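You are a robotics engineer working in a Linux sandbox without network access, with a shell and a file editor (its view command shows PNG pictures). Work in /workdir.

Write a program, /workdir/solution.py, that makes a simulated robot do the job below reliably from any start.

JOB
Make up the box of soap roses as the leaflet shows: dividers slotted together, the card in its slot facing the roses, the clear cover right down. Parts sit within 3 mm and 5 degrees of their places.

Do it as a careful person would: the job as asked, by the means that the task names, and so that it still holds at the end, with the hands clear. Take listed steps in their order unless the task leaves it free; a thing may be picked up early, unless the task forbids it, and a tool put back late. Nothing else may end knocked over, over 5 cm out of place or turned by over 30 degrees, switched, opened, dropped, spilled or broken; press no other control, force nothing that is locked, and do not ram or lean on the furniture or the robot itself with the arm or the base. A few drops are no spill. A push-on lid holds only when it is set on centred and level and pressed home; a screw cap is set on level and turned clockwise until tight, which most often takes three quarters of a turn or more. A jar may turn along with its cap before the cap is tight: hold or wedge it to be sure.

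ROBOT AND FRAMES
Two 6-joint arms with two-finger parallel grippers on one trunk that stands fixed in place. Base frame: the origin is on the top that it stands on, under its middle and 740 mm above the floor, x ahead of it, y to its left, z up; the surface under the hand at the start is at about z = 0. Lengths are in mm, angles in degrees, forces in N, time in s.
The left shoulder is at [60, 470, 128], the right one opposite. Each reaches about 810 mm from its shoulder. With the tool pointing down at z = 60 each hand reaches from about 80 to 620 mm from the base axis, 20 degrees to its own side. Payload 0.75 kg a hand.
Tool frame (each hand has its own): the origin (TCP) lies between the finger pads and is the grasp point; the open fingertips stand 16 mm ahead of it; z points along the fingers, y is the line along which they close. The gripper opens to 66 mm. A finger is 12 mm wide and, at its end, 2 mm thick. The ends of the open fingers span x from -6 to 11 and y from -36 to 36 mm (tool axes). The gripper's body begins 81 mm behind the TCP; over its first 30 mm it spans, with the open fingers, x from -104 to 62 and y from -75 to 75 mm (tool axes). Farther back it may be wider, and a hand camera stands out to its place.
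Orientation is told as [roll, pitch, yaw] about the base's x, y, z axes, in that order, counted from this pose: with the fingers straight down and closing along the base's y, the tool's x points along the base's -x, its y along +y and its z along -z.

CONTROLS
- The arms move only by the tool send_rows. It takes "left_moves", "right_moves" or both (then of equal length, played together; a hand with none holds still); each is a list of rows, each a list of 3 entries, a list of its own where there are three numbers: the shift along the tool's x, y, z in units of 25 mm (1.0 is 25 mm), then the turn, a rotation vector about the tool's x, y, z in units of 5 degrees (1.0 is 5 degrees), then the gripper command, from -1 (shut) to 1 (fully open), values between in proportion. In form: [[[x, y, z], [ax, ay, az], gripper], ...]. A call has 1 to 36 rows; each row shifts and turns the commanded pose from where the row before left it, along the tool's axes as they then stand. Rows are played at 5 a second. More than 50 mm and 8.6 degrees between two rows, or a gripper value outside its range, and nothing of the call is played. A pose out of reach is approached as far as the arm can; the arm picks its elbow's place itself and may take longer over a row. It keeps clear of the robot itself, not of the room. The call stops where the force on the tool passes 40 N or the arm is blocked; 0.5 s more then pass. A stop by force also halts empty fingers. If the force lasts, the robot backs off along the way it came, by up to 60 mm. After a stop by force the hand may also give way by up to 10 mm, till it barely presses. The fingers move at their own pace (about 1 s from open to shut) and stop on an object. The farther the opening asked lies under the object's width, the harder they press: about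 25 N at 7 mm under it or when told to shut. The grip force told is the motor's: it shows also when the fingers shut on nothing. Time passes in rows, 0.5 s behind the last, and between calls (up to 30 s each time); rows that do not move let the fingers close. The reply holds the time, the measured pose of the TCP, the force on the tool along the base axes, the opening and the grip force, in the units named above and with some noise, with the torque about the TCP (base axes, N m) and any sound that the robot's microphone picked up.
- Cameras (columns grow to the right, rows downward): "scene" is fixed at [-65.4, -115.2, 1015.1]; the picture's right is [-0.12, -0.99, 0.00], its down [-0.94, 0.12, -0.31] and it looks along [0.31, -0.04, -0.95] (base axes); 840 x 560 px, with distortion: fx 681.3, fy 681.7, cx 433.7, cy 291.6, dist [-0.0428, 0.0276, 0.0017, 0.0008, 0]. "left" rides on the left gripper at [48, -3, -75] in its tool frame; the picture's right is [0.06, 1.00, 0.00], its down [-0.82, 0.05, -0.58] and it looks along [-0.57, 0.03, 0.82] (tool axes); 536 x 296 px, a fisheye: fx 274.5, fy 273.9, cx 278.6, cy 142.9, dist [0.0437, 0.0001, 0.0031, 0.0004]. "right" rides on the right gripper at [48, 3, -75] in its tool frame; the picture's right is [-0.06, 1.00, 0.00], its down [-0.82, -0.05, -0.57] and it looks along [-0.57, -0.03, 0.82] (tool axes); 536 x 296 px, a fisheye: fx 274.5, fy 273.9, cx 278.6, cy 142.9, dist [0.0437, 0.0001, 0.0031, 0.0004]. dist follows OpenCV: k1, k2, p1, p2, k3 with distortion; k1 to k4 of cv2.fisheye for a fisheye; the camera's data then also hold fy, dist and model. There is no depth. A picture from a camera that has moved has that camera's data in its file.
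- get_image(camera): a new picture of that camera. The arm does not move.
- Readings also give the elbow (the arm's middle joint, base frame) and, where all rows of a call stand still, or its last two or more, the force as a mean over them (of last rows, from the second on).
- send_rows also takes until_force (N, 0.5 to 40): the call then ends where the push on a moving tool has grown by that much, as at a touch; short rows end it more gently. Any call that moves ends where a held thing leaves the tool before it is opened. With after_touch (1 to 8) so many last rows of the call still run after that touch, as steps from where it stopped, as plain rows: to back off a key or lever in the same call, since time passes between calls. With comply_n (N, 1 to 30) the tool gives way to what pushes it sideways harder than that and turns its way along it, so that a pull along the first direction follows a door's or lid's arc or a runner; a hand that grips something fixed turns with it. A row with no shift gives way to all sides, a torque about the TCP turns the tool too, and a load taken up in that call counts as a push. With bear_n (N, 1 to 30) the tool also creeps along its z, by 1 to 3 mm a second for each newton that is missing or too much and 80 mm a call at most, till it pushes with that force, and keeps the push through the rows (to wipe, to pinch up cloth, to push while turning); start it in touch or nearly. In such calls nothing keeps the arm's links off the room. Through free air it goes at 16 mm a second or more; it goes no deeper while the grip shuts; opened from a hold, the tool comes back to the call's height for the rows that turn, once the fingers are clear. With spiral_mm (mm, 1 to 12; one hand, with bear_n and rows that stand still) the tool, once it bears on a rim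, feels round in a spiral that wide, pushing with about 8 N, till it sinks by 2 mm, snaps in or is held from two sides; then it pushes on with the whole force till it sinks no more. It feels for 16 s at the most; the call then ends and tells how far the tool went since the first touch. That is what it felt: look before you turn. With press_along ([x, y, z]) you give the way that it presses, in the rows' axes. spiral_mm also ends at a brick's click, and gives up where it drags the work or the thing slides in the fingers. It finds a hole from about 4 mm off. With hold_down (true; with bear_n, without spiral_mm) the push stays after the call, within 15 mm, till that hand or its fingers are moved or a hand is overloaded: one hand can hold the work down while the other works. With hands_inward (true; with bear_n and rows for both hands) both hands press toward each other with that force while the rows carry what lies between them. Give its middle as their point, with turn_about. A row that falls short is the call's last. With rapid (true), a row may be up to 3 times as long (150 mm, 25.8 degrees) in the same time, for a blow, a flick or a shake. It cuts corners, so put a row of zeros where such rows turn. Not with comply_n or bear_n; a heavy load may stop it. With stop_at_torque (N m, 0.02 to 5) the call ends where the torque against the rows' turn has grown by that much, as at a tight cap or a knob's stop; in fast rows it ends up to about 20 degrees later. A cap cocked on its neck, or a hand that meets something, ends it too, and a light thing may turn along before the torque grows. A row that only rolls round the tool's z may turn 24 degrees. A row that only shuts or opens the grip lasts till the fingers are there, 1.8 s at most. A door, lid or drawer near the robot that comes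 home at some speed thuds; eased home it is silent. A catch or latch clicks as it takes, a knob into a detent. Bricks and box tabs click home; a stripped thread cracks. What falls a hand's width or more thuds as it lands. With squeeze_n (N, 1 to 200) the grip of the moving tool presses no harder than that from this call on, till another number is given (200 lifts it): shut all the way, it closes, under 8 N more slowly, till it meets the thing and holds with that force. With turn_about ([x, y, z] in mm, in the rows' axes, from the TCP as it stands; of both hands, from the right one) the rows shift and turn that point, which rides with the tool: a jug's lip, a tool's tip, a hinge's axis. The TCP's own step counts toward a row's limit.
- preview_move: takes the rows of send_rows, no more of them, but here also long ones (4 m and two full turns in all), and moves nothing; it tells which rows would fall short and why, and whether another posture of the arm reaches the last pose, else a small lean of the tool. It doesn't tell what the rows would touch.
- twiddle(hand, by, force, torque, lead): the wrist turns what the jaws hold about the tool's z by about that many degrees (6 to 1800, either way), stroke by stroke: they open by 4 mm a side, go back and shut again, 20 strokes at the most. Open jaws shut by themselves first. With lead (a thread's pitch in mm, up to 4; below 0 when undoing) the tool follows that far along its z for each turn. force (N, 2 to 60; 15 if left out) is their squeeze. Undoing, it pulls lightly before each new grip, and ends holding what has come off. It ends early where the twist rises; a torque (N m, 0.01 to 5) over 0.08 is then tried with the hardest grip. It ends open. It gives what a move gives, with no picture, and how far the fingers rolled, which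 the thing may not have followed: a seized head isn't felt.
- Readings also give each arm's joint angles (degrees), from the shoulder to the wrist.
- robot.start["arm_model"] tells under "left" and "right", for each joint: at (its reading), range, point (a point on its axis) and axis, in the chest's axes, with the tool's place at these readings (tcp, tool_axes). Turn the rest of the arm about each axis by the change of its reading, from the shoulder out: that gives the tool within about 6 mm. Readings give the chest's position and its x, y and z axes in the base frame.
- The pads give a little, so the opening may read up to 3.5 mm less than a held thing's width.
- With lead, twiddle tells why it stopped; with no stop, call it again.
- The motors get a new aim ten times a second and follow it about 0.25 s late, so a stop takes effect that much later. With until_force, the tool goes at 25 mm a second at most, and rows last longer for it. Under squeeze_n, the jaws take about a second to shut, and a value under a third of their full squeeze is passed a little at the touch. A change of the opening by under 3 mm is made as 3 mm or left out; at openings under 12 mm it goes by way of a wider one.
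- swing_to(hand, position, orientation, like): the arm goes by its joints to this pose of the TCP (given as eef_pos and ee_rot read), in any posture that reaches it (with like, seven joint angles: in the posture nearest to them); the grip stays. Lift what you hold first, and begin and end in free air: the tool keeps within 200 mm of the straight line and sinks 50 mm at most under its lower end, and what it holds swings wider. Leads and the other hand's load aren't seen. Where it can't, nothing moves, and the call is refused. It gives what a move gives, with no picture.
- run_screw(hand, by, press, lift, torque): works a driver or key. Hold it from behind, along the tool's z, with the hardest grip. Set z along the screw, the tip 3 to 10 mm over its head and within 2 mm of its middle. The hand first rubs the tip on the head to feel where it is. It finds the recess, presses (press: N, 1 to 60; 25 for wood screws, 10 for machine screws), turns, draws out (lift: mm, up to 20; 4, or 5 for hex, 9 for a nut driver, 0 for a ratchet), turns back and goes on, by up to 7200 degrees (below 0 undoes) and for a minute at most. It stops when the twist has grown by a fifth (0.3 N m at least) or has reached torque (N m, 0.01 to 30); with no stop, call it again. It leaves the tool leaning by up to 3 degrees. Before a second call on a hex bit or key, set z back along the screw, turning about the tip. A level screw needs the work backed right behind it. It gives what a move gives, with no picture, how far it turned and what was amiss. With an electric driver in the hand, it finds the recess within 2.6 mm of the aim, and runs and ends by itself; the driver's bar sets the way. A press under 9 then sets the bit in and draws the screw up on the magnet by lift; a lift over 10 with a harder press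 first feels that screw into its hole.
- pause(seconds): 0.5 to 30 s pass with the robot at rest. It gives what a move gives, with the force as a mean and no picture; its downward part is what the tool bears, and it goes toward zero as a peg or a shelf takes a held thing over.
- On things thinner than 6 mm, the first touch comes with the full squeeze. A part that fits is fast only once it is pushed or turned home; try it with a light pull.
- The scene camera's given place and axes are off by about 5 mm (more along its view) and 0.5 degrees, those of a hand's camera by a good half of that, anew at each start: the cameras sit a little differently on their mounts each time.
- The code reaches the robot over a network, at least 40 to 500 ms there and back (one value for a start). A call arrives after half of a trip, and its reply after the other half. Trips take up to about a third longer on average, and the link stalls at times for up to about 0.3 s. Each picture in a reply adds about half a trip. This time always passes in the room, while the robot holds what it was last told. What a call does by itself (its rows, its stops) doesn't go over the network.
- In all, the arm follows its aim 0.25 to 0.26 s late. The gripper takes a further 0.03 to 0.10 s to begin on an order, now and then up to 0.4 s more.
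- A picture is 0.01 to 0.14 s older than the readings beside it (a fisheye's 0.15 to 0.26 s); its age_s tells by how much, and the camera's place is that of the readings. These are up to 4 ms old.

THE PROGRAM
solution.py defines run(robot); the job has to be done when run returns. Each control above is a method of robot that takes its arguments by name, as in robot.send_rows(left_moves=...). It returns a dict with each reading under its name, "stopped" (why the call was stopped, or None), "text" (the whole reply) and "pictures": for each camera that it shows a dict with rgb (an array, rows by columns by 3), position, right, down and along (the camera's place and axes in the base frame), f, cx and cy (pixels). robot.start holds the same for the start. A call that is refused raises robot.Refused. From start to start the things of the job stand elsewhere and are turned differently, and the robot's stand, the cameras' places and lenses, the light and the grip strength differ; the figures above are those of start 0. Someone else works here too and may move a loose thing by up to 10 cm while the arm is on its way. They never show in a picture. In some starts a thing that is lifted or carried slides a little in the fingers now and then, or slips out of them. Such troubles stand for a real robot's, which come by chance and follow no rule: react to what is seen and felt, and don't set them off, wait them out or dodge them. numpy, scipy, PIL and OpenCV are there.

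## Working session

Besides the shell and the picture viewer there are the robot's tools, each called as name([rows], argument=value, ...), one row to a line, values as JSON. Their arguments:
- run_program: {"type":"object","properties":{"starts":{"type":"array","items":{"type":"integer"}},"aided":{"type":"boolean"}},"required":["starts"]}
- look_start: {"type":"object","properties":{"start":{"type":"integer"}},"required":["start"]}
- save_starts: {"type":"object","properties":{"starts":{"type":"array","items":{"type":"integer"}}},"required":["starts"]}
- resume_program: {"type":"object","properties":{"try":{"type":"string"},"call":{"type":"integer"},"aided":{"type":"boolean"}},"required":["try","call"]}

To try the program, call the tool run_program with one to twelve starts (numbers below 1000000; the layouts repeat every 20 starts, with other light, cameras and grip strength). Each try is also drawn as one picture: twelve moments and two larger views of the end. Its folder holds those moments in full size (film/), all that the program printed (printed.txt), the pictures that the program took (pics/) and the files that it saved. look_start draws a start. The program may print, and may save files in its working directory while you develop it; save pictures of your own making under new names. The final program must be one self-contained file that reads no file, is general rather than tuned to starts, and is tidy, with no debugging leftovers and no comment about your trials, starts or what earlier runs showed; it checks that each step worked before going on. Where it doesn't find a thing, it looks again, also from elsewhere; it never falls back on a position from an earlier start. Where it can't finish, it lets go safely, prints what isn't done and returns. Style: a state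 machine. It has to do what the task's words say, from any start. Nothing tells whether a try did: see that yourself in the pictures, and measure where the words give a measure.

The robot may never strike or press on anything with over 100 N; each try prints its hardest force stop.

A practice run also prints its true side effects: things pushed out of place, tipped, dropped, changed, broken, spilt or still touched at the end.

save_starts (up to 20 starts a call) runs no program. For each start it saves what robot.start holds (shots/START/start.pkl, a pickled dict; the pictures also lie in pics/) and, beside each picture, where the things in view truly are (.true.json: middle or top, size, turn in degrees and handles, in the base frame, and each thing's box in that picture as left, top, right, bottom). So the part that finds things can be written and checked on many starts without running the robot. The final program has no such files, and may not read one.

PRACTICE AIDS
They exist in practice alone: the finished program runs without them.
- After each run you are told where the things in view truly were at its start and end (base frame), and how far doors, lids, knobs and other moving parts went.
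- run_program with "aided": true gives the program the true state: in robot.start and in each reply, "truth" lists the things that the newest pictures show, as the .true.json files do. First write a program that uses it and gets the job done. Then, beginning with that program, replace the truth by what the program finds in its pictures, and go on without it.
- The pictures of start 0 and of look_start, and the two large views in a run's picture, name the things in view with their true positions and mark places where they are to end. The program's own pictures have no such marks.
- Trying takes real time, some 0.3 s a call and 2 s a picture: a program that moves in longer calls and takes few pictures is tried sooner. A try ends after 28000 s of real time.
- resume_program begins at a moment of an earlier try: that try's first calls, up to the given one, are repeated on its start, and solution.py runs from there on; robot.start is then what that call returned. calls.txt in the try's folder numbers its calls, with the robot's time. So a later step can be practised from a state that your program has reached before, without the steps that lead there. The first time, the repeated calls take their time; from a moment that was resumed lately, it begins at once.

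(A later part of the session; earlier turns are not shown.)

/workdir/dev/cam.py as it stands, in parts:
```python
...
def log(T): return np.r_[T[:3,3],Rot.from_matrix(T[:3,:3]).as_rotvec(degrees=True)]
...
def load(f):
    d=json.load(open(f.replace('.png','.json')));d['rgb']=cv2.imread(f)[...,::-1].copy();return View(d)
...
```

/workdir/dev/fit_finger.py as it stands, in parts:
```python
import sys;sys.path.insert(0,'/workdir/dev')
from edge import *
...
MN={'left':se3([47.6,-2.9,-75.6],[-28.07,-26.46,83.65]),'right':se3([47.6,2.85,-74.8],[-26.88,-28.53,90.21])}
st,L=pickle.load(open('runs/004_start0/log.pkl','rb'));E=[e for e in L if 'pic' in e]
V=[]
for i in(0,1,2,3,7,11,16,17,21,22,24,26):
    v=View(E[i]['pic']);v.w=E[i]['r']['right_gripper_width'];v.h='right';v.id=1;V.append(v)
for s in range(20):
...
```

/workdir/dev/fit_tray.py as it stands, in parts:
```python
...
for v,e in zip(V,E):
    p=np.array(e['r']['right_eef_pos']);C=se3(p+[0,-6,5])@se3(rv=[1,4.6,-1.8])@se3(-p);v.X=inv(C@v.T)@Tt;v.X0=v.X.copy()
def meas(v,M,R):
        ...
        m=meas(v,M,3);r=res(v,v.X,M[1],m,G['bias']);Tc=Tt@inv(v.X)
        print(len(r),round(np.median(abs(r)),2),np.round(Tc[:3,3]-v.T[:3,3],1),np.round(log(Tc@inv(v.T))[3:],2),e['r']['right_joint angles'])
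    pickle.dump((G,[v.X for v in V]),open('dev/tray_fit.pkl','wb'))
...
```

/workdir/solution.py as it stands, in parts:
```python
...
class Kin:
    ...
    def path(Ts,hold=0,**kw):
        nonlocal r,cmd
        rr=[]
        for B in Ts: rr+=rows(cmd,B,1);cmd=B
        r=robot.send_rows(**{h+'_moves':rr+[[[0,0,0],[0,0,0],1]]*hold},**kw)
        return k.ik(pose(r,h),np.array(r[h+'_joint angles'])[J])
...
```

```bash
mkdir -p /workdir/src; cd /workdir; cat > src/a_geometry.py <<'E'
"""Makes up the box of soap roses: dividers, card, roses and cover, in the leaflet's order.

The arms' readings are off by degrees, so every hand-camera picture is fitted to edge models of
the fingers and the parts. One Kalman filter holds the arms' errors and the parts' poses.
Lengths are in mm and angles in degrees; a pose is a 4 x 4 matrix.
"""
import copy
import itertools

import cv2
import numpy as np
from scipy.ndimage import map_coordinates

HANDS = ("left", "right")
OTHER = {"left": "right", "right": "left"}


class Trouble(Exception):
    """A step did not work out as planned."""


# ---------------------------------------------------------------- poses

def pose(shift=(0, 0, 0), turn=(0, 0, 0)):
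    T = np.eye(4)
    T[:3, :3] = cv2.Rodrigues(np.radians(np.array(turn, float)))[0]
    T[:3, 3] = shift
    return T


def pose6(v):
    return pose(v[:3], v[3:6])


def turn(x=0.0, y=0.0, z=0.0):
    return pose(turn=(0, 0, z)) @ pose(turn=(0, y, 0)) @ pose(turn=(x, 0, 0))


def inverse(T):
    U = np.eye(4)
    U[:3, :3] = T[:3, :3].T
    U[:3, 3] = -T[:3, :3].T @ T[:3, 3]
    return U


def apply(T, points):
    return np.asarray(points, float) @ T[:3, :3].T + T[:3, 3]


def rotation_vector(R):
    v = np.array([R[2, 1] - R[1, 2], R[0, 2] - R[2, 0], R[1, 0] - R[0, 1]]) / 2
    sine, cosine = np.linalg.norm(v), (R[0, 0] + R[1, 1] + R[2, 2] - 1) / 2
    if cosine < -0.99:
        return np.degrees(cv2.Rodrigues(np.ascontiguousarray(R[:3, :3]))[0].ravel())
    return np.degrees(v * np.arctan2(sine, cosine) / max(sine, 1e-12))


def twist(T):
    return np.r_[T[:3, 3], rotation_vector(T)]


def difference(A, B):
    """The shift and the turn, along the base axes, that take pose B to pose A."""
    return np.r_[A[:3, 3] - B[:3, 3], rotation_vector(A[:3, :3] @ B[:3, :3].T)]


def between(A, B, share):
    d = difference(B, A) * share
    T = pose(turn=d[3:]) @ A
    T[:3, 3] = A[:3, 3] + d[:3]
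    return T


def raised(T, height):
    return pose((0, 0, height)) @ T


def heading(T):
    return np.degrees(np.arctan2(T[1, 0], T[0, 0]))


def wrap(angle, period=360.0):
    return (angle + period / 2) % period - period / 2


def unit(v):
    return v / np.maximum(np.linalg.norm(v, axis=-1, keepdims=True), 1e-12)


def norm(v):
    return np.linalg.norm(v, axis=-1)


DOWN = np.diag([-1.0, 1.0, -1.0, 1.0])


def tool_pose(position, yaw=0.0, lean=0.0):
    """The tool pointing down, its camera looking towards yaw, leant so that it points ahead."""
    return pose(position) @ turn(y=-lean, z=yaw) @ DOWN


class Chain:
    """An arm's six joints as the robot describes them."""
    JOINTS = [0, 1, 3, 4, 5, 6]

    def __init__(self, start, hand):
        model = start["arm_model"][hand]
        chest = np.eye(4)
        chest[:3, :3] = np.transpose(start["chest axes"])
        chest[:3, 3] = start["chest position"]
        self.zero = np.array(model["at"])[self.JOINTS]
        self.limits = np.array(model["range"])[self.JOINTS]
        self.points = apply(chest, np.array(model["point"])[self.JOINTS])
        self.axes = unit(np.array(model["axis"])[self.JOINTS] @ chest[:3, :3].T)
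        u, _, v = np.linalg.svd(chest[:3, :3] @ np.transpose(model["tool_axes"]))
        self.tool = pose(apply(chest, model["tcp"]))
        self.tool[:3, :3] = u @ v
        self.shoulder = self.points[1]

    def frames(self, q):
        """The tool's pose, and each joint's axis and a point on it."""
        T, axes, points = np.eye(4), np.empty((6, 3)), np.empty((6, 3))
        for j, angle in enumerate(q - self.zero):
            axes[j] = T[:3, :3] @ self.axes[j]
            points[j] = T[:3, :3] @ self.points[j] + T[:3, 3]
            step = pose(turn=self.axes[j] * angle)
            step[:3, 3] = self.points[j] - step[:3, :3] @ self.points[j]
            T = T @ step
        return T @ self.tool, axes, points

    def forward(self, q):
        return self.frames(q)[0]

    def jacobian(self, q):
        T, axes, points = self.frames(q)
        return T, np.r_[np.radians(np.cross(axes, T[:3, 3] - points)).T, axes.T]

    def solve(self, T, q):
        """The joint angles near q that give the pose T, or None."""
        q = np.array(q, float)
        for _ in range(40):
            now, J = self.jacobian(q)
            error = difference(T, now)
            if np.abs(error).max() < 2e-3:
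                return q
            step = np.linalg.solve(J.T @ J + 1e-4 * np.eye(6), J.T @ error)
            q += step * min(1.0, 20 / np.abs(step).max())
        return None

    def leverage(self, q):
        """The hand's lever about each joint, in units of the forearm's length."""
        T, axes, points = self.frames(q)
        arms = apply(T, (0, 0, -90)) - points
        return (arms[:, 0] * axes[:, 1] - arms[:, 1] * axes[:, 0]) / 300
E
cat > src/b_models.py <<'E'


# ---------------------------------------------------------------- what the things look like

class Shape:
    """Boxes that make up a thing, and sample points on the edges that may show as its outline."""

    def __init__(self, colour):
        self.colour = colour
        self.boxes, self.tinted = np.empty((0, 6)), np.empty(0, bool)
        self.points, self.tangents = np.empty((0, 3)), np.empty((0, 3))

    def box(self, a, b, tinted=True):
        self.boxes = np.vstack([self.boxes, np.r_[np.minimum(a, b), np.maximum(a, b)]])
        self.tinted = np.r_[self.tinted, tinted]

    def edge(self, a, b, step=4.0):
        a, b = np.array(a, float), np.array(b, float)
        count = max(1, round(norm(b - a) / step))
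        shares = (np.arange(count) + 0.5) / count
        self.points = np.vstack([self.points, a + shares[:, None] * (b - a)])
        self.tangents = np.vstack([self.tangents, np.tile(unit(b - a), (count, 1))])

    def ring(self, x, front, back, z, step=4.0):
        corners = [(-x, front, z), (x, front, z), (x, back, z), (-x, back, z)]
        for a, b in zip(corners, corners[1:] + corners[:1]):
            self.edge(a, b, step)


BOARD_TOP = 9.0

# The tray's axes: x along its length, y towards the card's pocket, z up from its foot.
TRAY = dict(inner=94.0, front=-66.5, back=59.5, floor=9.0, outer=95.6, outer_front=-68.1,
            outer_back=67.5, top=36.0, ledge=9.0, pitch=62.8, middle=-3.5, rib=4.0)


def tray_shape(g=TRAY):
    s = Shape("dark")
    inner, outer, floor, top = g["inner"], g["outer"], g["floor"], g["top"]
    s.box((-inner, g["front"], floor - 1), (inner, g["back"], floor), tinted=False)
    s.box((-102, -74, 0), (102, 74, floor - 1))
    for wall, face, edge in ((g["outer_front"], g["front"], -74), (g["outer_back"], g["back"], 74)):
        s.box((-outer, wall, 0), (outer, face, top))
        s.box((-102, wall, 0), (102, edge, g["ledge"]))
    for side in (-1, 1):
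        s.box((side * inner, g["outer_front"], 0), (side * outer, g["outer_back"], top))
        s.box((side * outer, -74, 0), (side * 102, 74, g["ledge"]))
        for y in (g["outer_front"], g["outer_back"]):
            s.edge((side * outer, y, g["ledge"] + 2), (side * outer, y, top - 2))
    s.ring(inner, g["front"], g["back"], floor)
    s.ring(inner, g["front"], g["back"], top)
    s.ring(outer, g["outer_front"], g["outer_back"], top)
    s.ring(102, -74, 74, 0, 6.0)
    s.ring(102, -74, 74, g["ledge"], 6.0)
    guides = [((side * inner, g["middle"], 0), (-side, 0, 0)) for side in (-1, 1)]
    guides += [((side * g["pitch"] / 2, y, 0), (0, way, 0))
               for side in (-1, 1) for y, way in ((g["front"], 1), (g["back"], -1))]
    for foot, inward in guides:
        out, across = np.array(inward) * g["rib"], np.cross(inward, (0, 0, 1))
        low, high = np.array([0, 0, floor]), np.array([0, 0, top - 8])
        for side in (-1, 1):
            a, b = foot + across * side * 1.5, foot + across * side * 4.8
            s.box(a + low, b + out + high + (0, 0, 3))
            s.edge(a + out + low, b + out + low)
            for p in (a, b):
                s.edge(p + low + out * 0.3, p + out + low, 2.0)
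                s.edge(p + out + low, p + out + high, 3.0)
    return s


def plate_shape(colour, length, thickness, height, notches=()):
    """An upright plate along x, with its foot at z = 0; notches are (x, z0, z1)."""
    s = Shape(colour)
    s.length, s.thickness, s.height = length, thickness, height
    x, y = length / 2, thickness / 2
    cuts = [-x] + [n[0] + side * 1.4 for n in notches for side in (-1, 1)] + [x]
    for i, (x0, x1) in enumerate(zip(cuts, cuts[1:])):
        if i % 2:
            _, z0, z1 = notches[i // 2]
            s.box((x0, -y, 0 if z0 else z1), (x1, y, z0 if z0 else height))
            for xe, ye in itertools.product((x0, x1), (-y, y)):
                s.edge((xe, ye, z0 + 3), (xe, ye, z1 - 4), 3.0)
            continue
        s.box((x0, -y, 0), (x1, y, height))
        for ye, z in itertools.product((-y, y), (0, height)):
            s.edge((x0 + 3, ye, z), (x1 - 3, ye, z), 3.0)
    for xe in (-x, x):
        for ye in (-y, y):
            s.edge((xe, ye, 2), (xe, ye, height - 1), 2.0)
        for z in (0, height):
            s.edge((xe, -0.3, z), (xe, 0.3, z), 0.2)
    return s


SHAPES = {
    "tray": tray_shape(),
    "long divider": plate_shape("gold", 187, 2, 28, [(x * TRAY["pitch"] / 2, 14, 28) for x in (-1, 1)]),
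    "first short divider": plate_shape("gold", 125, 2, 28, [(0, 0, 14)]),
    "second short divider": plate_shape("gold", 125, 2, 28, [(0, 0, 14)]),
    "card": plate_shape("white", 72, 1, 58),
}

FINGER_TIP = np.array([2.6, 0.0, 16.0])
FULL_OPENING = 66.0
CAMERA_MOUNT = {"left": pose((47.6, -2.9, -75.6), (-28.07, -26.46, 83.65)),
                "right": pose((47.6, 2.85, -74.8), (-26.88, -28.53, 90.21))}


def finger_edges(opening):
    """Points on the fingers' straight outline edges, their tangents, and the way into the finger."""
    lines = (((5.6, 0.1, 16), (-0.4, 0.1, 16), 5, (0, 1, 0)),
             ((-4.3, 0.63, 10.7), (-25.2, 6.4, -47.3), 24, (0, 1, 0)),
             ((8.2, 2.85, 13.2), (15.2, 17.6, -21.3), 16, (-1, 0, 0)))
    points, tangents, inward = [], [], []
    for side, (a, b, count, into) in itertools.product((-1, 1), lines):
        mirror = np.array([1, side, 1])
        points.append((np.linspace(a, b, count) + (0, opening / 2, 0)) * mirror)
        tangents.append(np.tile(unit(np.subtract(b, a)) * mirror, (count, 1)))
        inward.append(np.tile(into * mirror, (count, 1)))
    return np.vstack(points), np.vstack(tangents), np.vstack(inward)


# Convex pieces of one finger, with y counted from its inner face.
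FINGER_PIECES = (
    [(7.7, 0, 16), (-2.5, 0, 16), (7.7, 1.7, 16), (-2.5, 1.7, 16), (17, 21.6, -30.6), (17, 4.5, -30.6),
     (-19.3, 4.7, -30.6), (-19.3, 21.6, -30.6)],
    [(-19.3, 4.7, -30.6), (-30, 7.7, -60), (-30, 30, -60), (5, 7.7, -62), (5, 30, -62), (10, 21, -30.6)],
    [(23.6, 6, -43), (23.6, 19.5, -43), (25, 23, -50), (24, 24.5, -57), (24, 7, -57), (17, 21.6, -31),
     (12, 26, -60), (12, 7, -60)],
    [(22, 7, -58), (22, 23, -58), (22, 27, -74), (22, 8, -74), (0, 27, -70), (0, 8, -70)])
E
cat > src/c_vision.py <<'E'


# ---------------------------------------------------------------- pictures

class Picture:
    """A hand camera's picture with its fisheye model and the arm's readings at that time."""

    def __init__(self, data, hand, joints, opening):
        self.hand, self.joints, self.opening = hand, np.array(joints), opening
        self.rgb = np.asarray(data["rgb"], np.float32)
        self.size = np.array(self.rgb.shape[1::-1])
        self.focal = np.array([data["f"], data["fy"]])
        self.centre = np.array([data["cx"], data["cy"]])
        self.dist = np.asarray(data["dist"], float)
        self.camera = None
        self.free = None
        red, green, blue = np.moveaxis(self.rgb, 2, 0)
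        self.level = np.percentile(red[:len(red) // 3], 70)
        self.channels = {"dark": -red, "white": (green + 2 * blue) / 3,
                         "gold": (red + green) / 2 - 1.35 * blue, "red": red - 1.25 * green}

    def stretch(self, angle):
        return 1 + angle ** 2 * np.polyval(self.dist[::-1], angle ** 2)

    def project(self, points):
        radius = norm(points[..., :2]) + 1e-9
        angle = np.arctan2(radius, points[..., 2])
        scale = np.minimum(angle, 1.6) * self.stretch(np.minimum(angle, 1.6)) / radius
        return points[..., :2] * scale[..., None] * self.focal + self.centre

    def rays(self, pixels):
        flat = (np.asarray(pixels, float) - self.centre) / self.focal
        radius = norm(flat) + 1e-9
        angle = radius
        for _ in range(5):
            angle = radius / self.stretch(angle)
        return np.concatenate([flat * (np.sin(angle) / radius)[..., None], np.cos(angle)[..., None]], -1)

    def inside(self, pixels, margin=3):
        return ((pixels >= margin) & (pixels <= self.size - 1 - margin)).all(-1)

    def clear(self, pixels):
        """Which pixels lie in the picture and off the hand's own fingers."""
        column, row = np.moveaxis(np.clip(np.rint(pixels), 0, self.size - 1).astype(int), -1, 0)
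        return self.inside(pixels) & self.free[row, column]

    def mask_fingers(self, mount, margin):
        mask = np.zeros(self.rgb.shape[:2], np.uint8)
        for side, piece in itertools.product((-1, 1), FINGER_PIECES):
            corners = (np.array(piece) + (0, self.opening / 2, 0)) * (1, side, 1)
            filled = np.linspace(corners[:, None], corners[None], 5).reshape(-1, 3)
            pixels = np.rint(self.project(apply(inverse(mount), filled))).astype(np.int32)
            cv2.fillConvexPoly(mask, cv2.convexHull(pixels), 1)
        disc = cv2.getStructuringElement(cv2.MORPH_ELLIPSE, (2 * margin + 1,) * 2)
        self.free = cv2.dilate(mask, disc) == 0

    def pixels(self, points):
        """Where points of the base frame show."""
        return self.project(apply(inverse(self.camera), points))

    def on_plane(self, pixels, z):
        rays = self.rays(pixels) @ self.camera[:3, :3].T
        return self.camera[:3, 3] + rays * ((z - self.camera[2, 3]) / np.minimum(rays[..., 2:], -1e-3))

    def sample(self, points, image=None):
        """The image's values at points of the base frame, and which of these are in sight."""
        pixels = self.pixels(points)
        image = self.rgb if image is None else image
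        grid = pixels.astype(np.float32).reshape(-1, pixels.shape[-2], 2)
        values = cv2.remap(image, grid, None, cv2.INTER_LINEAR, borderMode=cv2.BORDER_REPLICATE)
        return values.reshape(pixels.shape[:-1] + image.shape[2:]), self.clear(pixels)

    def find_edges(self, colour, pixels, normals, reach):
        """Along each normal, which points out of the thing: the offset and the size of the best step."""
        span = np.ceil(np.max(reach)) + 2
        steps = np.arange(-span, span + 0.1, 0.5)
        line = pixels[:, None] + normals[:, None] * steps[:, None]
        along = normals[:, None, ::-1] * (1, -1)
        spots = np.stack([line - along, line, line + along])
        profile = map_coordinates(self.channels[colour], [spots[..., 1], spots[..., 0]],
                                  order=1, mode="nearest").mean(0)
        drop, steps = profile[:, :-4] - profile[:, 4:], steps[2:-2]
        before, here, after = drop[:, :-2], drop[:, 1:-1], drop[:, 2:]
        share = steps[1:-1] / np.reshape(reach, (-1, 1))
        peaks = (here >= before) & (here >= after) & (np.abs(share) <= 1)
        merit = np.where(peaks, here * np.exp(-0.4 * share ** 2), 0)
        at = np.arange(len(pixels)), merit.argmax(1)
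        bend = np.minimum(before[at] - 2 * here[at] + after[at], -1e-6)
        offset = steps[1:-1][at[1]] + 0.25 * np.clip((before[at] - after[at]) / bend, -1, 1)
        return offset, np.where(merit[at] > 0, here[at], 0) / self.level


def hit_boxes(origin, rays, boxes):
    """For each ray, the distance to the first box that it meets, and that box's index."""
    with np.errstate(divide="ignore", invalid="ignore"):
        a, b = (boxes[:, :3] - origin) / rays[:, None], (boxes[:, 3:] - origin) / rays[:, None]
    enter, leave = np.minimum(a, b).max(2), np.maximum(a, b).min(2)
    enter[(enter > leave) | (enter < 0)] = np.inf
    return enter.min(1), enter.argmin(1)
E
cat > src/d_world.py <<'E'


# ---------------------------------------------------------------- the filter

ARM_SIGMA = np.r_[3, 1.5, 2, 4, 4, 3,  0, 0.7, 0.7, 0.7, 0.7, 0,  2.2, 1.8, 3.5, 0.25, 0.25, 0.25]
ARM_DRIFT = 0.008
JOINT_NOISE = np.array([0.04, 0.04, 0.04, 0.06, 0.06, 0.06])
STANDING = np.array([1, 1, 0.003, 0.002, 0.002, 0.6])
LEAST_STEP = {"dark": 0.13, "gold": 0.08, "white": 0.08, "red": 0.08}


class Fit:
    """How well a thing's outline matched a picture."""

    def __init__(self, expected=0, matched=0):
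        self.expected, self.matched = expected, matched
        self.share = matched / max(expected, 1)

    def __repr__(self):
        return f"{self.matched}/{self.expected}"


class World:
    """Joint offsets, sag and camera mount of both arms, and the poses of the parts, in one filter."""

    def __init__(self, chains):
        self.chains = chains
        sizes = [(hand, len(ARM_SIGMA)) for hand in HANDS] + [(name, 6) for name in SHAPES]
        sizes += [(hand + " play", 6) for hand in HANDS]
        ends = np.cumsum([size for _, size in sizes])
        self.slots = {name: np.arange(end - size, end) for (name, size), end in zip(sizes, ends)}
        self.x, self.P = np.zeros(ends[-1]), np.zeros((ends[-1], ends[-1]))
        for hand in HANDS:
            self.reset(hand, ARM_SIGMA)
        self.joints = {hand: chains[hand].zero for hand in HANDS}
        self.anchors, self.holders = {}, {}
        self.balls = []

    def clone(self):
        twin = copy.copy(self)
        for name in ("x", "P", "joints", "anchors", "holders"):
            setattr(twin, name, copy.copy(getattr(self, name)))
        return twin

    def reset(self, name, sigma):
        i = self.slots[name]
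        self.x[i], self.P[i, :], self.P[:, i] = 0, 0, 0
        self.P[i, i] = np.square(sigma)

    def loosen(self, name, sigma):
        i = self.slots[name][:len(sigma)]
        self.P[i, i] += np.square(sigma)

    def sigma(self, name):
        return np.sqrt(np.diag(self.P)[self.slots[name]])

    def moved(self, hand, joints):
        travel = np.abs(joints - self.joints[hand])
        self.loosen(hand, ARM_DRIFT * np.sqrt(travel + travel.mean()))
        self.reset(hand + " play", JOINT_NOISE)
        self.joints[hand] = joints

    def put(self, name, T, sigma, hand=None):
        """Sets a part's pose: in the base frame, or in the tool frame of the hand that holds it."""
        self.anchors[name], self.holders[name] = T, hand
        self.reset(name, sigma)

    def forget(self, name):
        self.anchors.pop(name, None)
        self.holders.pop(name, None)

    def joint_error(self, hand, q, x=None):
        x = self.x if x is None else x
        arm = x[self.slots[hand]]
        return arm[:6] + arm[6:12] * self.chains[hand].leverage(q) + x[self.slots[hand + " play"]]

    def tool(self, hand, x=None):
        q = self.joints[hand]
        return self.chains[hand].forward(q + self.joint_error(hand, q, x))

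    def mount(self, hand, x=None):
        x = self.x if x is None else x
        return CAMERA_MOUNT[hand] @ pose6(x[self.slots[hand][12:]])

    def grip(self, name, x=None):
        x = self.x if x is None else x
        return self.anchors[name] @ pose6(x[self.slots[name]])

    def pose(self, name):
        hand = self.holders[name]
        return self.tool(hand) @ self.grip(name) if hand else self.grip(name)

    def in_camera(self, hand, names, x):
        """The poses of the named parts (None: the hand's own tool) in that hand's camera frame."""
        used = {hand} | {self.holders[name] for name in names if name}
        tools = {h: self.tool(h, x) if h else np.eye(4) for h in used}
        camera = inverse(tools[hand] @ self.mount(hand, x))
        return {name: camera @ tools[self.holders[name]] @ self.grip(name, x) if name
                else camera @ tools[hand] for name in names}

    def register(self, picture):
        hand = picture.hand
        picture.camera = self.tool(hand) @ self.mount(hand)
        picture.mask_fingers(self.mount(hand), 3 if self.sigma(hand)[12:15].max() < 1 else 12)

    def cast(self, hand, poses, rays):
        """Distance and colour name of the first known thing along rays in the camera frame."""
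        depth, colours = np.full(len(rays), np.inf), np.full(len(rays), "", "U5")
        solids = [(T, SHAPES[name]) for name, T in poses.items() if name]
        camera = inverse(self.tool(hand) @ self.mount(hand))
        solids.append((camera @ self.tool(OTHER[hand]), HAND_SHAPE))
        for T, shape in solids:
            distance, index = hit_boxes(inverse(T)[:3, 3], rays @ T[:3, :3], shape.boxes)
            nearer = distance < depth
            depth[nearer] = distance[nearer]
            colours[nearer] = np.where(shape.tinted[index[nearer]], shape.colour, "")
        for centre, radius in self.balls:
            centre = apply(camera, centre)
            along = rays @ centre
            inside = radius ** 2 - centre @ centre + along ** 2
            distance = np.where((inside > 0) & (along > 0), along - np.sqrt(np.abs(inside)), np.inf)
            colours[distance < depth] = "other"
            depth = np.minimum(depth, distance)
        return depth, colours

    def outline(self, picture, name, poses):
        """The sample points that should show as the thing's outline, with their outward normals."""
        T = poses[name]
        if name:
            points, tangents = SHAPES[name].points, SHAPES[name].tangents
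        else:
            points, tangents, inward = finger_edges(picture.opening)
        seen = apply(T, points)
        pixels = picture.project(seen)
        along = picture.project(apply(T, points + 0.1 * tangents)) - pixels
        normals = unit(along)[:, ::-1] * (1, -1)
        if not name:
            into = picture.project(apply(T, points + 0.1 * inward)) - pixels
            keep = picture.inside(pixels)
            return points[keep], (normals * -np.sign((into * normals).sum(1))[:, None])[keep]
        keep = picture.clear(pixels) & (norm(along) * norm(seen) > 4)
        points, seen, pixels, normals = points[keep], seen[keep], pixels[keep], normals[keep]
        probes = pixels + normals * np.array([0, -0.4, 0.4, -1.6, 1.6])[:, None, None]
        depth, colours = self.cast(picture.hand, poses, picture.rays(probes.reshape(-1, 2)))
        depth, colours = depth.reshape(5, -1), colours.reshape(5, -1)
        own = colours == SHAPES[name].colour
        keep = (depth[0] > norm(seen) - 1) & (own[1] != own[2]) & (own[1] == own[3]) & (own[2] == own[4])
        keep &= (colours != "other").all(0)
        return points[keep], (normals * np.where(own[1], 1, -1)[:, None])[keep]

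    def fit(self, picture, names, reach=12):
        """Refines the filter by the named parts' outlines (None: the fingers) and rates the match."""
        hand, prior, x = picture.hand, self.P, self.x.copy()
        known = [None] + list(self.anchors)
        poses = self.in_camera(hand, known, x)
        blocks = {hand} | {self.holders[n] for n in names if n and self.holders[n]}
        blocks |= {b + " play" for b in blocks} | {n for n in names if n}
        slopes = {name: np.zeros((6, len(x))) for name in names}
        for i in np.concatenate([self.slots[b] for b in blocks]):
            nudged = self.in_camera(hand, names, x + 0.01 * (np.arange(len(x)) == i))
            for name in names:
                slopes[name][:, i] = twist(inverse(poses[name]) @ nudged[name]) / 0.01
        self.register(picture)
        for limit in (reach, reach * 0.7, reach * 0.45, reach * 0.3, 2.5, 2.5):
            matches = {name: self.match(picture, name, poses, slopes[name], limit) for name in names}
            for _ in range(3):
                H, g, fits = np.zeros_like(prior), np.zeros(len(x)), {}
                for name, (points, normals, targets, scale, expected) in matches.items():
                    misses = ((targets - picture.project(apply(poses[name], points))) * normals).sum(1)
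                    J = edge_slopes(picture, poses[name], points, normals) @ slopes[name]
                    weights = 1 / (1 + (misses / scale) ** 2) ** 2 / scale ** 2 / max(1, len(points) / 100)
                    H += J.T @ (J * weights[:, None])
                    g += J.T @ (weights * (misses + J @ (x - self.x)))
                    fits[name] = Fit(expected, int((np.abs(misses) < 1).sum()))
                P = np.linalg.solve(np.eye(len(x)) + prior @ H, prior)
                x = self.x + P @ g
                poses = self.in_camera(hand, known, x)
        self.x, self.P = x, (P + P.T) / 2
        self.register(picture)
        return fits

    def match(self, picture, name, poses, slopes, limit):
        points, normals = self.outline(picture, name, poses)
        pixels = picture.project(apply(poses[name], points))
        if not len(points):
            return points, normals, pixels, np.ones(0), 0
        J = edge_slopes(picture, poses[name], points, normals) @ slopes
        reach = np.clip(np.minimum(3 * np.sqrt(((J @ self.P) * J).sum(1)), limit), 2.5, None)
        colour = SHAPES[name].colour if name else "dark"
        offsets, steps = picture.find_edges(colour, pixels, normals, reach)
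        found = steps > LEAST_STEP[colour]
        targets = pixels + normals * offsets[:, None]
        scale = np.maximum(0.7, (reach - 1.5) * 0.7)
        return points[found], normals[found], targets[found], scale[found], len(points)


def edge_slopes(picture, T, points, normals):
    """How far each outline point moves along its normal for a small twist of the thing."""
    pixels = picture.project(apply(T, points))
    moves = np.stack([picture.project(apply(T, points + 0.01 * axis)) - pixels for axis in np.eye(3)], 2)
    shift = np.einsum("nk,nkj->nj", normals, moves) / 0.01
    return np.c_[shift, np.radians(np.cross(points, shift))]


def hand_shape():
    """Boxes round a nearly shut hand, as it hides things from the other hand's camera."""
    s = Shape("other")
    s.box((-7, -8, 4), (11, 8, 18))
    s.box((-13, -15, -12), (15, 15, 4))
    s.box((-30, -30, -81), (28, 30, -12))
    s.box((-104, -75, -200), (62, 75, -75))
    return s


HAND_SHAPE = hand_shape()


# ---------------------------------------------------------------- finding things

def plan_grid(centre, half, step):
    """A square of points on a level plane."""
    u = np.arange(-half, half + step / 2, step)
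    return np.stack(np.meshgrid(u, u, [0.0], indexing="ij"), -1)[:, :, 0] + centre


def search_tray(picture, centre, half=300):
    """The best match for the tray's dark rim: its score and its pose, which may be turned round."""
    step = 3.0
    grid = plan_grid((centre[0], centre[1], BOARD_TOP + TRAY["top"] - 2), half, step)
    rgb, seen = picture.sample(grid)
    value = rgb.max(2)
    dark = np.clip((0.55 - value / np.percentile(value[seen], 70)) / 0.15, 0, 1) * seen
    dark = dark.astype(np.float32)
    rim = (cv2.dilate(dark, np.ones((3, 3), np.uint8)) - 0.55) * seen
    light = (0.35 - dark) * seen
    patch, best = plan_grid((0, 0, 0), 150, step), (-np.inf, None)
    for yaw in np.arange(0, 180, 3.0):
        local = apply(turn(z=-yaw), patch)
        out = np.maximum(np.abs(local[..., 0]) - 94, np.abs(local[..., 1]) - 66)
        score = 0
        for image, area in ((rim, np.abs(out) < 2), (light, (out < -14) & (out > -40)),
                            (light, (out > 16) & (out < 26))):
            weight = 2.0 if image is rim else 0.7
            score = score + weight * cv2.filter2D(image.astype(np.float32), -1, area / area.sum(),
                                                  borderType=cv2.BORDER_CONSTANT)
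        at = np.unravel_index(score.argmax(), score.shape)
        if score[at] > best[0]:
            best = score[at], pose((*grid[at][:2], BOARD_TOP), (0, 0, yaw))
    return best
E
cat > dev/build.py <<'E'
import glob,sys
src=''.join(open(f).read() for f in sorted(glob.glob('/workdir/src/*.py')))
open('/workdir/dev/core.py','w').write(src)
if len(sys.argv)>1:
    extra=''.join('\n\n'+open('/workdir/dev/'+f).read() for f in sys.argv[1:] if f!='final')
    open('/workdir/solution.py','w').write(src+extra)
E
cat > dev/viz.py <<'E'
import numpy as np,cv2
def overlay(C,w,pic,names,s=1.5,mask=True):
    im=cv2.resize(np.ascontiguousarray(pic.rgb[...,::-1]).astype(np.uint8),None,fx=s,fy=s,interpolation=cv2.INTER_CUBIC)
    poses=w.in_camera(pic.hand,[None]+list(w.anchors),w.x)
    if mask:
        cs,_=cv2.findContours(cv2.resize((~pic.free).astype(np.uint8),None,fx=s,fy=s,interpolation=cv2.INTER_NEAREST),cv2.RETR_LIST,cv2.CHAIN_APPROX_NONE);cv2.drawContours(im,cs,-1,(160,90,0),1)
    for n in names:
        P,N=w.outline(pic,n,poses)
        if not len(P):continue
        uv=pic.project(C.apply(poses[n],P));col=C.SHAPES[n].colour if n else 'dark'
        o,g=pic.find_edges(col,uv,N,np.full(len(P),2.5))
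        for p,ok in zip(uv,(abs(o)<1)&(g>C.LEAST_STEP[col])):
            cv2.circle(im,tuple(((p+.5)*s-.5).round().astype(int)),1,(0,255,0) if ok else (0,0,255),-1)
    return im
def sheet(ims,cols=2,out='/workdir/dev/a.png'):
    ims=list(ims)
    while len(ims)%cols:ims.append(np.zeros_like(ims[0]))
    cv2.imwrite(out,np.vstack([np.hstack(ims[i:i+cols]) for i in range(0,len(ims),cols)]))
E
cat > dev/t1.py <<'E'
import sys,pickle,time;sys.path.insert(0,'/workdir/dev')
import core as C;from core import *;from viz import *
np.set_printoptions(precision=2,suppress=True,linewidth=200)
st,L=pickle.load(open('runs/004_start0/log.pkl','rb'));E=[e for e in L if 'pic' in e]
ch={h:Chain(st,h) for h in HANDS};w=World(ch)
def mkpic(e):
    r=e['r'];T=pose(r['right_eef_pos'])@turn(*r['right_ee_rot'])@DOWN
    return Picture(e['pic'],'right',ch['right'].solve(T,np.array(r['right_joint angles'])[Chain.JOINTS]),r['right_gripper_width'])
order=[26,25,27,21,22,23,20,15,0]+[i for i in range(1,30) if i not in(26,25,27,21,22,23,20,15)]
ims={};pics={}
w.joints['left']=w.joints['left']+[-30,0,0,0,0,0]
for n,i in enumerate(order):
    p=mkpic(E[i]);w.moved('right',p.joints);t=time.time()
    if n==0:
        print(w.fit(p,[None],20));sc,T=search_tray(p,(300,-150));print(sc,twist(T),time.time()-t)
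        for f in(0,180):
            v=w.clone();c=p.camera;v.put('tray',T@turn(z=f),STANDING*40);print(f,v.fit(p,['tray'],12),twist(v.pose('tray')))
        w.put('tray',T@turn(z=180),STANDING*40)
    before=w.tool('right')
    f=w.fit(p,[None,'tray'] if p.opening>60 else ['tray'],20 if n<4 else 12)
    print(i,f,twist(w.pose('tray'))[[0,1,5]],difference(w.tool('right'),before),round(time.time()-t,2))
    ims[i]=overlay(C,w,p,[None,'tray']);pics[i]=p
print(w.x[:36].reshape(2,-1)[1],w.sigma('right'))
sheet([ims[i] for i in(26,0,1,4,12,14,28,29)])
E
python3 dev/build.py; export OMP_NUM_THREADS=1 OPENBLAS_NUM_THREADS=1; time python3 dev/t1.py
```

```text
{None: 78/89}
1.0489795 [ 315. -168.    9.    0.    0.   90.] 0.5519545078277588
0 {'tray': 230/390} [ 285.49 -158.85    9.     -0.     -0.     88.51]
180 {'tray': 379/471} [ 289.99 -160.72    9.      0.     -0.    -91.23]
26 {None: 78/89, 'tray': 381/473} [ 290.14 -160.94  -91.23] [-8.83 -1.56  9.97  1.89  3.83  0.65] 1.06
25 {None: 79/89, 'tray': 397/457} [ 293.38 -165.44  -91.54] [ 3.7  -3.89 -0.39 -0.06 -0.09 -0.26] 0.18
27 {None: 81/89, 'tray': 300/404} [ 292.27 -164.97  -90.76] [-1.03  0.94  0.28 -0.37  0.14  0.46] 0.18
21 {None: 66/89, 'tray': 97/166} [ 291.21 -164.45  -90.7 ] [-0.59  0.4  -0.04  0.03  0.11  0.02] 0.11
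22 {None: 70/89, 'tray': 127/212} [ 290.76 -164.08  -90.69] [0.14 0.55 0.09 0.09 0.01 0.02] 0.13
23 {None: 67/89, 'tray': 153/222} [ 289.95 -164.74  -90.66] [-0.44 -0.62  0.54 -0.03  0.03  0.07] 0.13
20 {None: 72/89, 'tray': 106/198} [ 288.95 -164.33  -90.5 ] [-0.7   0.05 -0.31 -0.15  0.08  0.16] 0.11
15 {None: 74/89, 'tray': 100/203} [ 287.4  -163.85  -90.27] [-1.36  0.06 -0.01 -0.14  0.04  0.15] 0.11
0 {None: 73/89, 'tray': 154/253} [ 287.65 -163.94  -90.33] [ 0.18  0.32  0.27  0.13  0.04 -0.13] 0.14
1 {'tray': 132/226} [ 287.73 -163.9   -90.32] [ 0.05  0.18  0.23  0.04 -0.02  0.01] 0.12
2 {'tray': 126/210} [ 287.78 -163.91  -90.32] [ 0.12 -0.    0.08 -0.   -0.02  0.01] 0.11
3 {'tray': 121/197} [ 287.79 -163.9   -90.32] [ 0.05 -0.01  0.08 -0.01 -0.01  0.02] 0.1
4 {'tray': 123/195} [ 287.76 -163.88  -90.31] [ 0.01  0.02  0.08  0.    0.   -0.01] 0.1
5 {'tray': 44/104} [ 287.64 -164.    -90.3 ] [-0.36 -0.16 -0.15 -0.04  0.03  0.04] 0.07
6 {'tray': 40/104} [ 287.3  -163.93  -90.26] [-0.52  0.07 -0.37 -0.07  0.07  0.05] 0.07
7 {None: 71/89, 'tray': 71/142} [ 286.19 -163.95  -90.24] [-1.52  0.29  0.61 -0.05  0.07  0.03] 0.1
8 {None: 59/89, 'tray': 68/126} [ 286.49 -164.93  -90.4 ] [-0.38 -0.8  -0.45 -0.09  0.15 -0.07] 0.09
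9 {None: 56/89, 'tray': 46/114} [ 283.82 -162.69  -90.13] [-2.6   2.76 -0.52  0.2   0.05  0.17] 0.09
10 {None: 41/89, 'tray': 80/139} [ 282.24 -160.62  -89.7 ] [-2.97  2.9   0.32  0.24  0.07  0.49] 0.1
11 {None: 65/89, 'tray': 125/181} [ 281.71 -160.09  -89.6 ] [-0.55 -0.07 -0.57 -0.12  0.05  0.05] 0.12
12 {'tray': 44/100} [ 282.14 -160.43  -89.67] [ 0.74 -0.61 -0.71 -0.06 -0.05 -0.03] 0.08
13 {None: 66/89, 'tray': 43/129} [ 282.67 -161.01  -89.76] [ 1.26 -0.61  0.51  0.06 -0.09 -0.1 ] 0.1
14 {None: 52/89, 'tray': 56/115} [ 282.76 -161.19  -89.84] [-0.22 -0.44  0.33 -0.    0.05 -0.06] 0.1
16 {None: 64/89, 'tray': 97/180} [ 282.18 -160.6   -89.76] [-0.12  0.51 -0.33  0.01 -0.11  0.21] 0.12
17 {None: 69/89, 'tray': 76/151} [ 282.27 -160.65  -89.79] [ 0.76  0.01  0.11  0.03 -0.14 -0.04] 0.11
18 {None: 63/89, 'tray': 58/121} [ 283.38 -162.18  -90.04] [ 2.11 -1.16  0.73  0.06 -0.16 -0.23] 0.09
19 {None: 70/89, 'tray': 101/189} [ 283.63 -162.67  -90.12] [-0.11 -0.5  -0.65 -0.06  0.04 -0.01] 0.12
24 {None: 57/89, 'tray': 57/113} [ 283.83 -163.26  -90.15] [-0.27  0.57  0.37  0.14 -0.    0.03] 0.09
28 {None: 67/89, 'tray': 113/215} [ 284.47 -163.23  -90.21] [-0.05  0.14 -0.39 -0.08  0.14 -0.01] 0.15
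29 {None: 44/89, 'tray': 111/195} [ 284.79 -163.13  -90.26] [ 0.21  0.38  0.87  0.15 -0.04 -0.23] 0.14
[-0.47 -0.39 -0.27  3.9   3.04 -0.66  0.    0.01  0.1   0.47 -0.47  0.   -2.92  2.05 -0.07  0.14  0.05  0.3 ] [1.46 0.33 0.38 0.1  0.12 0.16 0.   0.2  0.33 0.37 0.39 0.   0.06 0.05 0.03 0.03 0.03 0.01]
real	0m5.755s
user	0m5.055s
sys	0m0.498s
```

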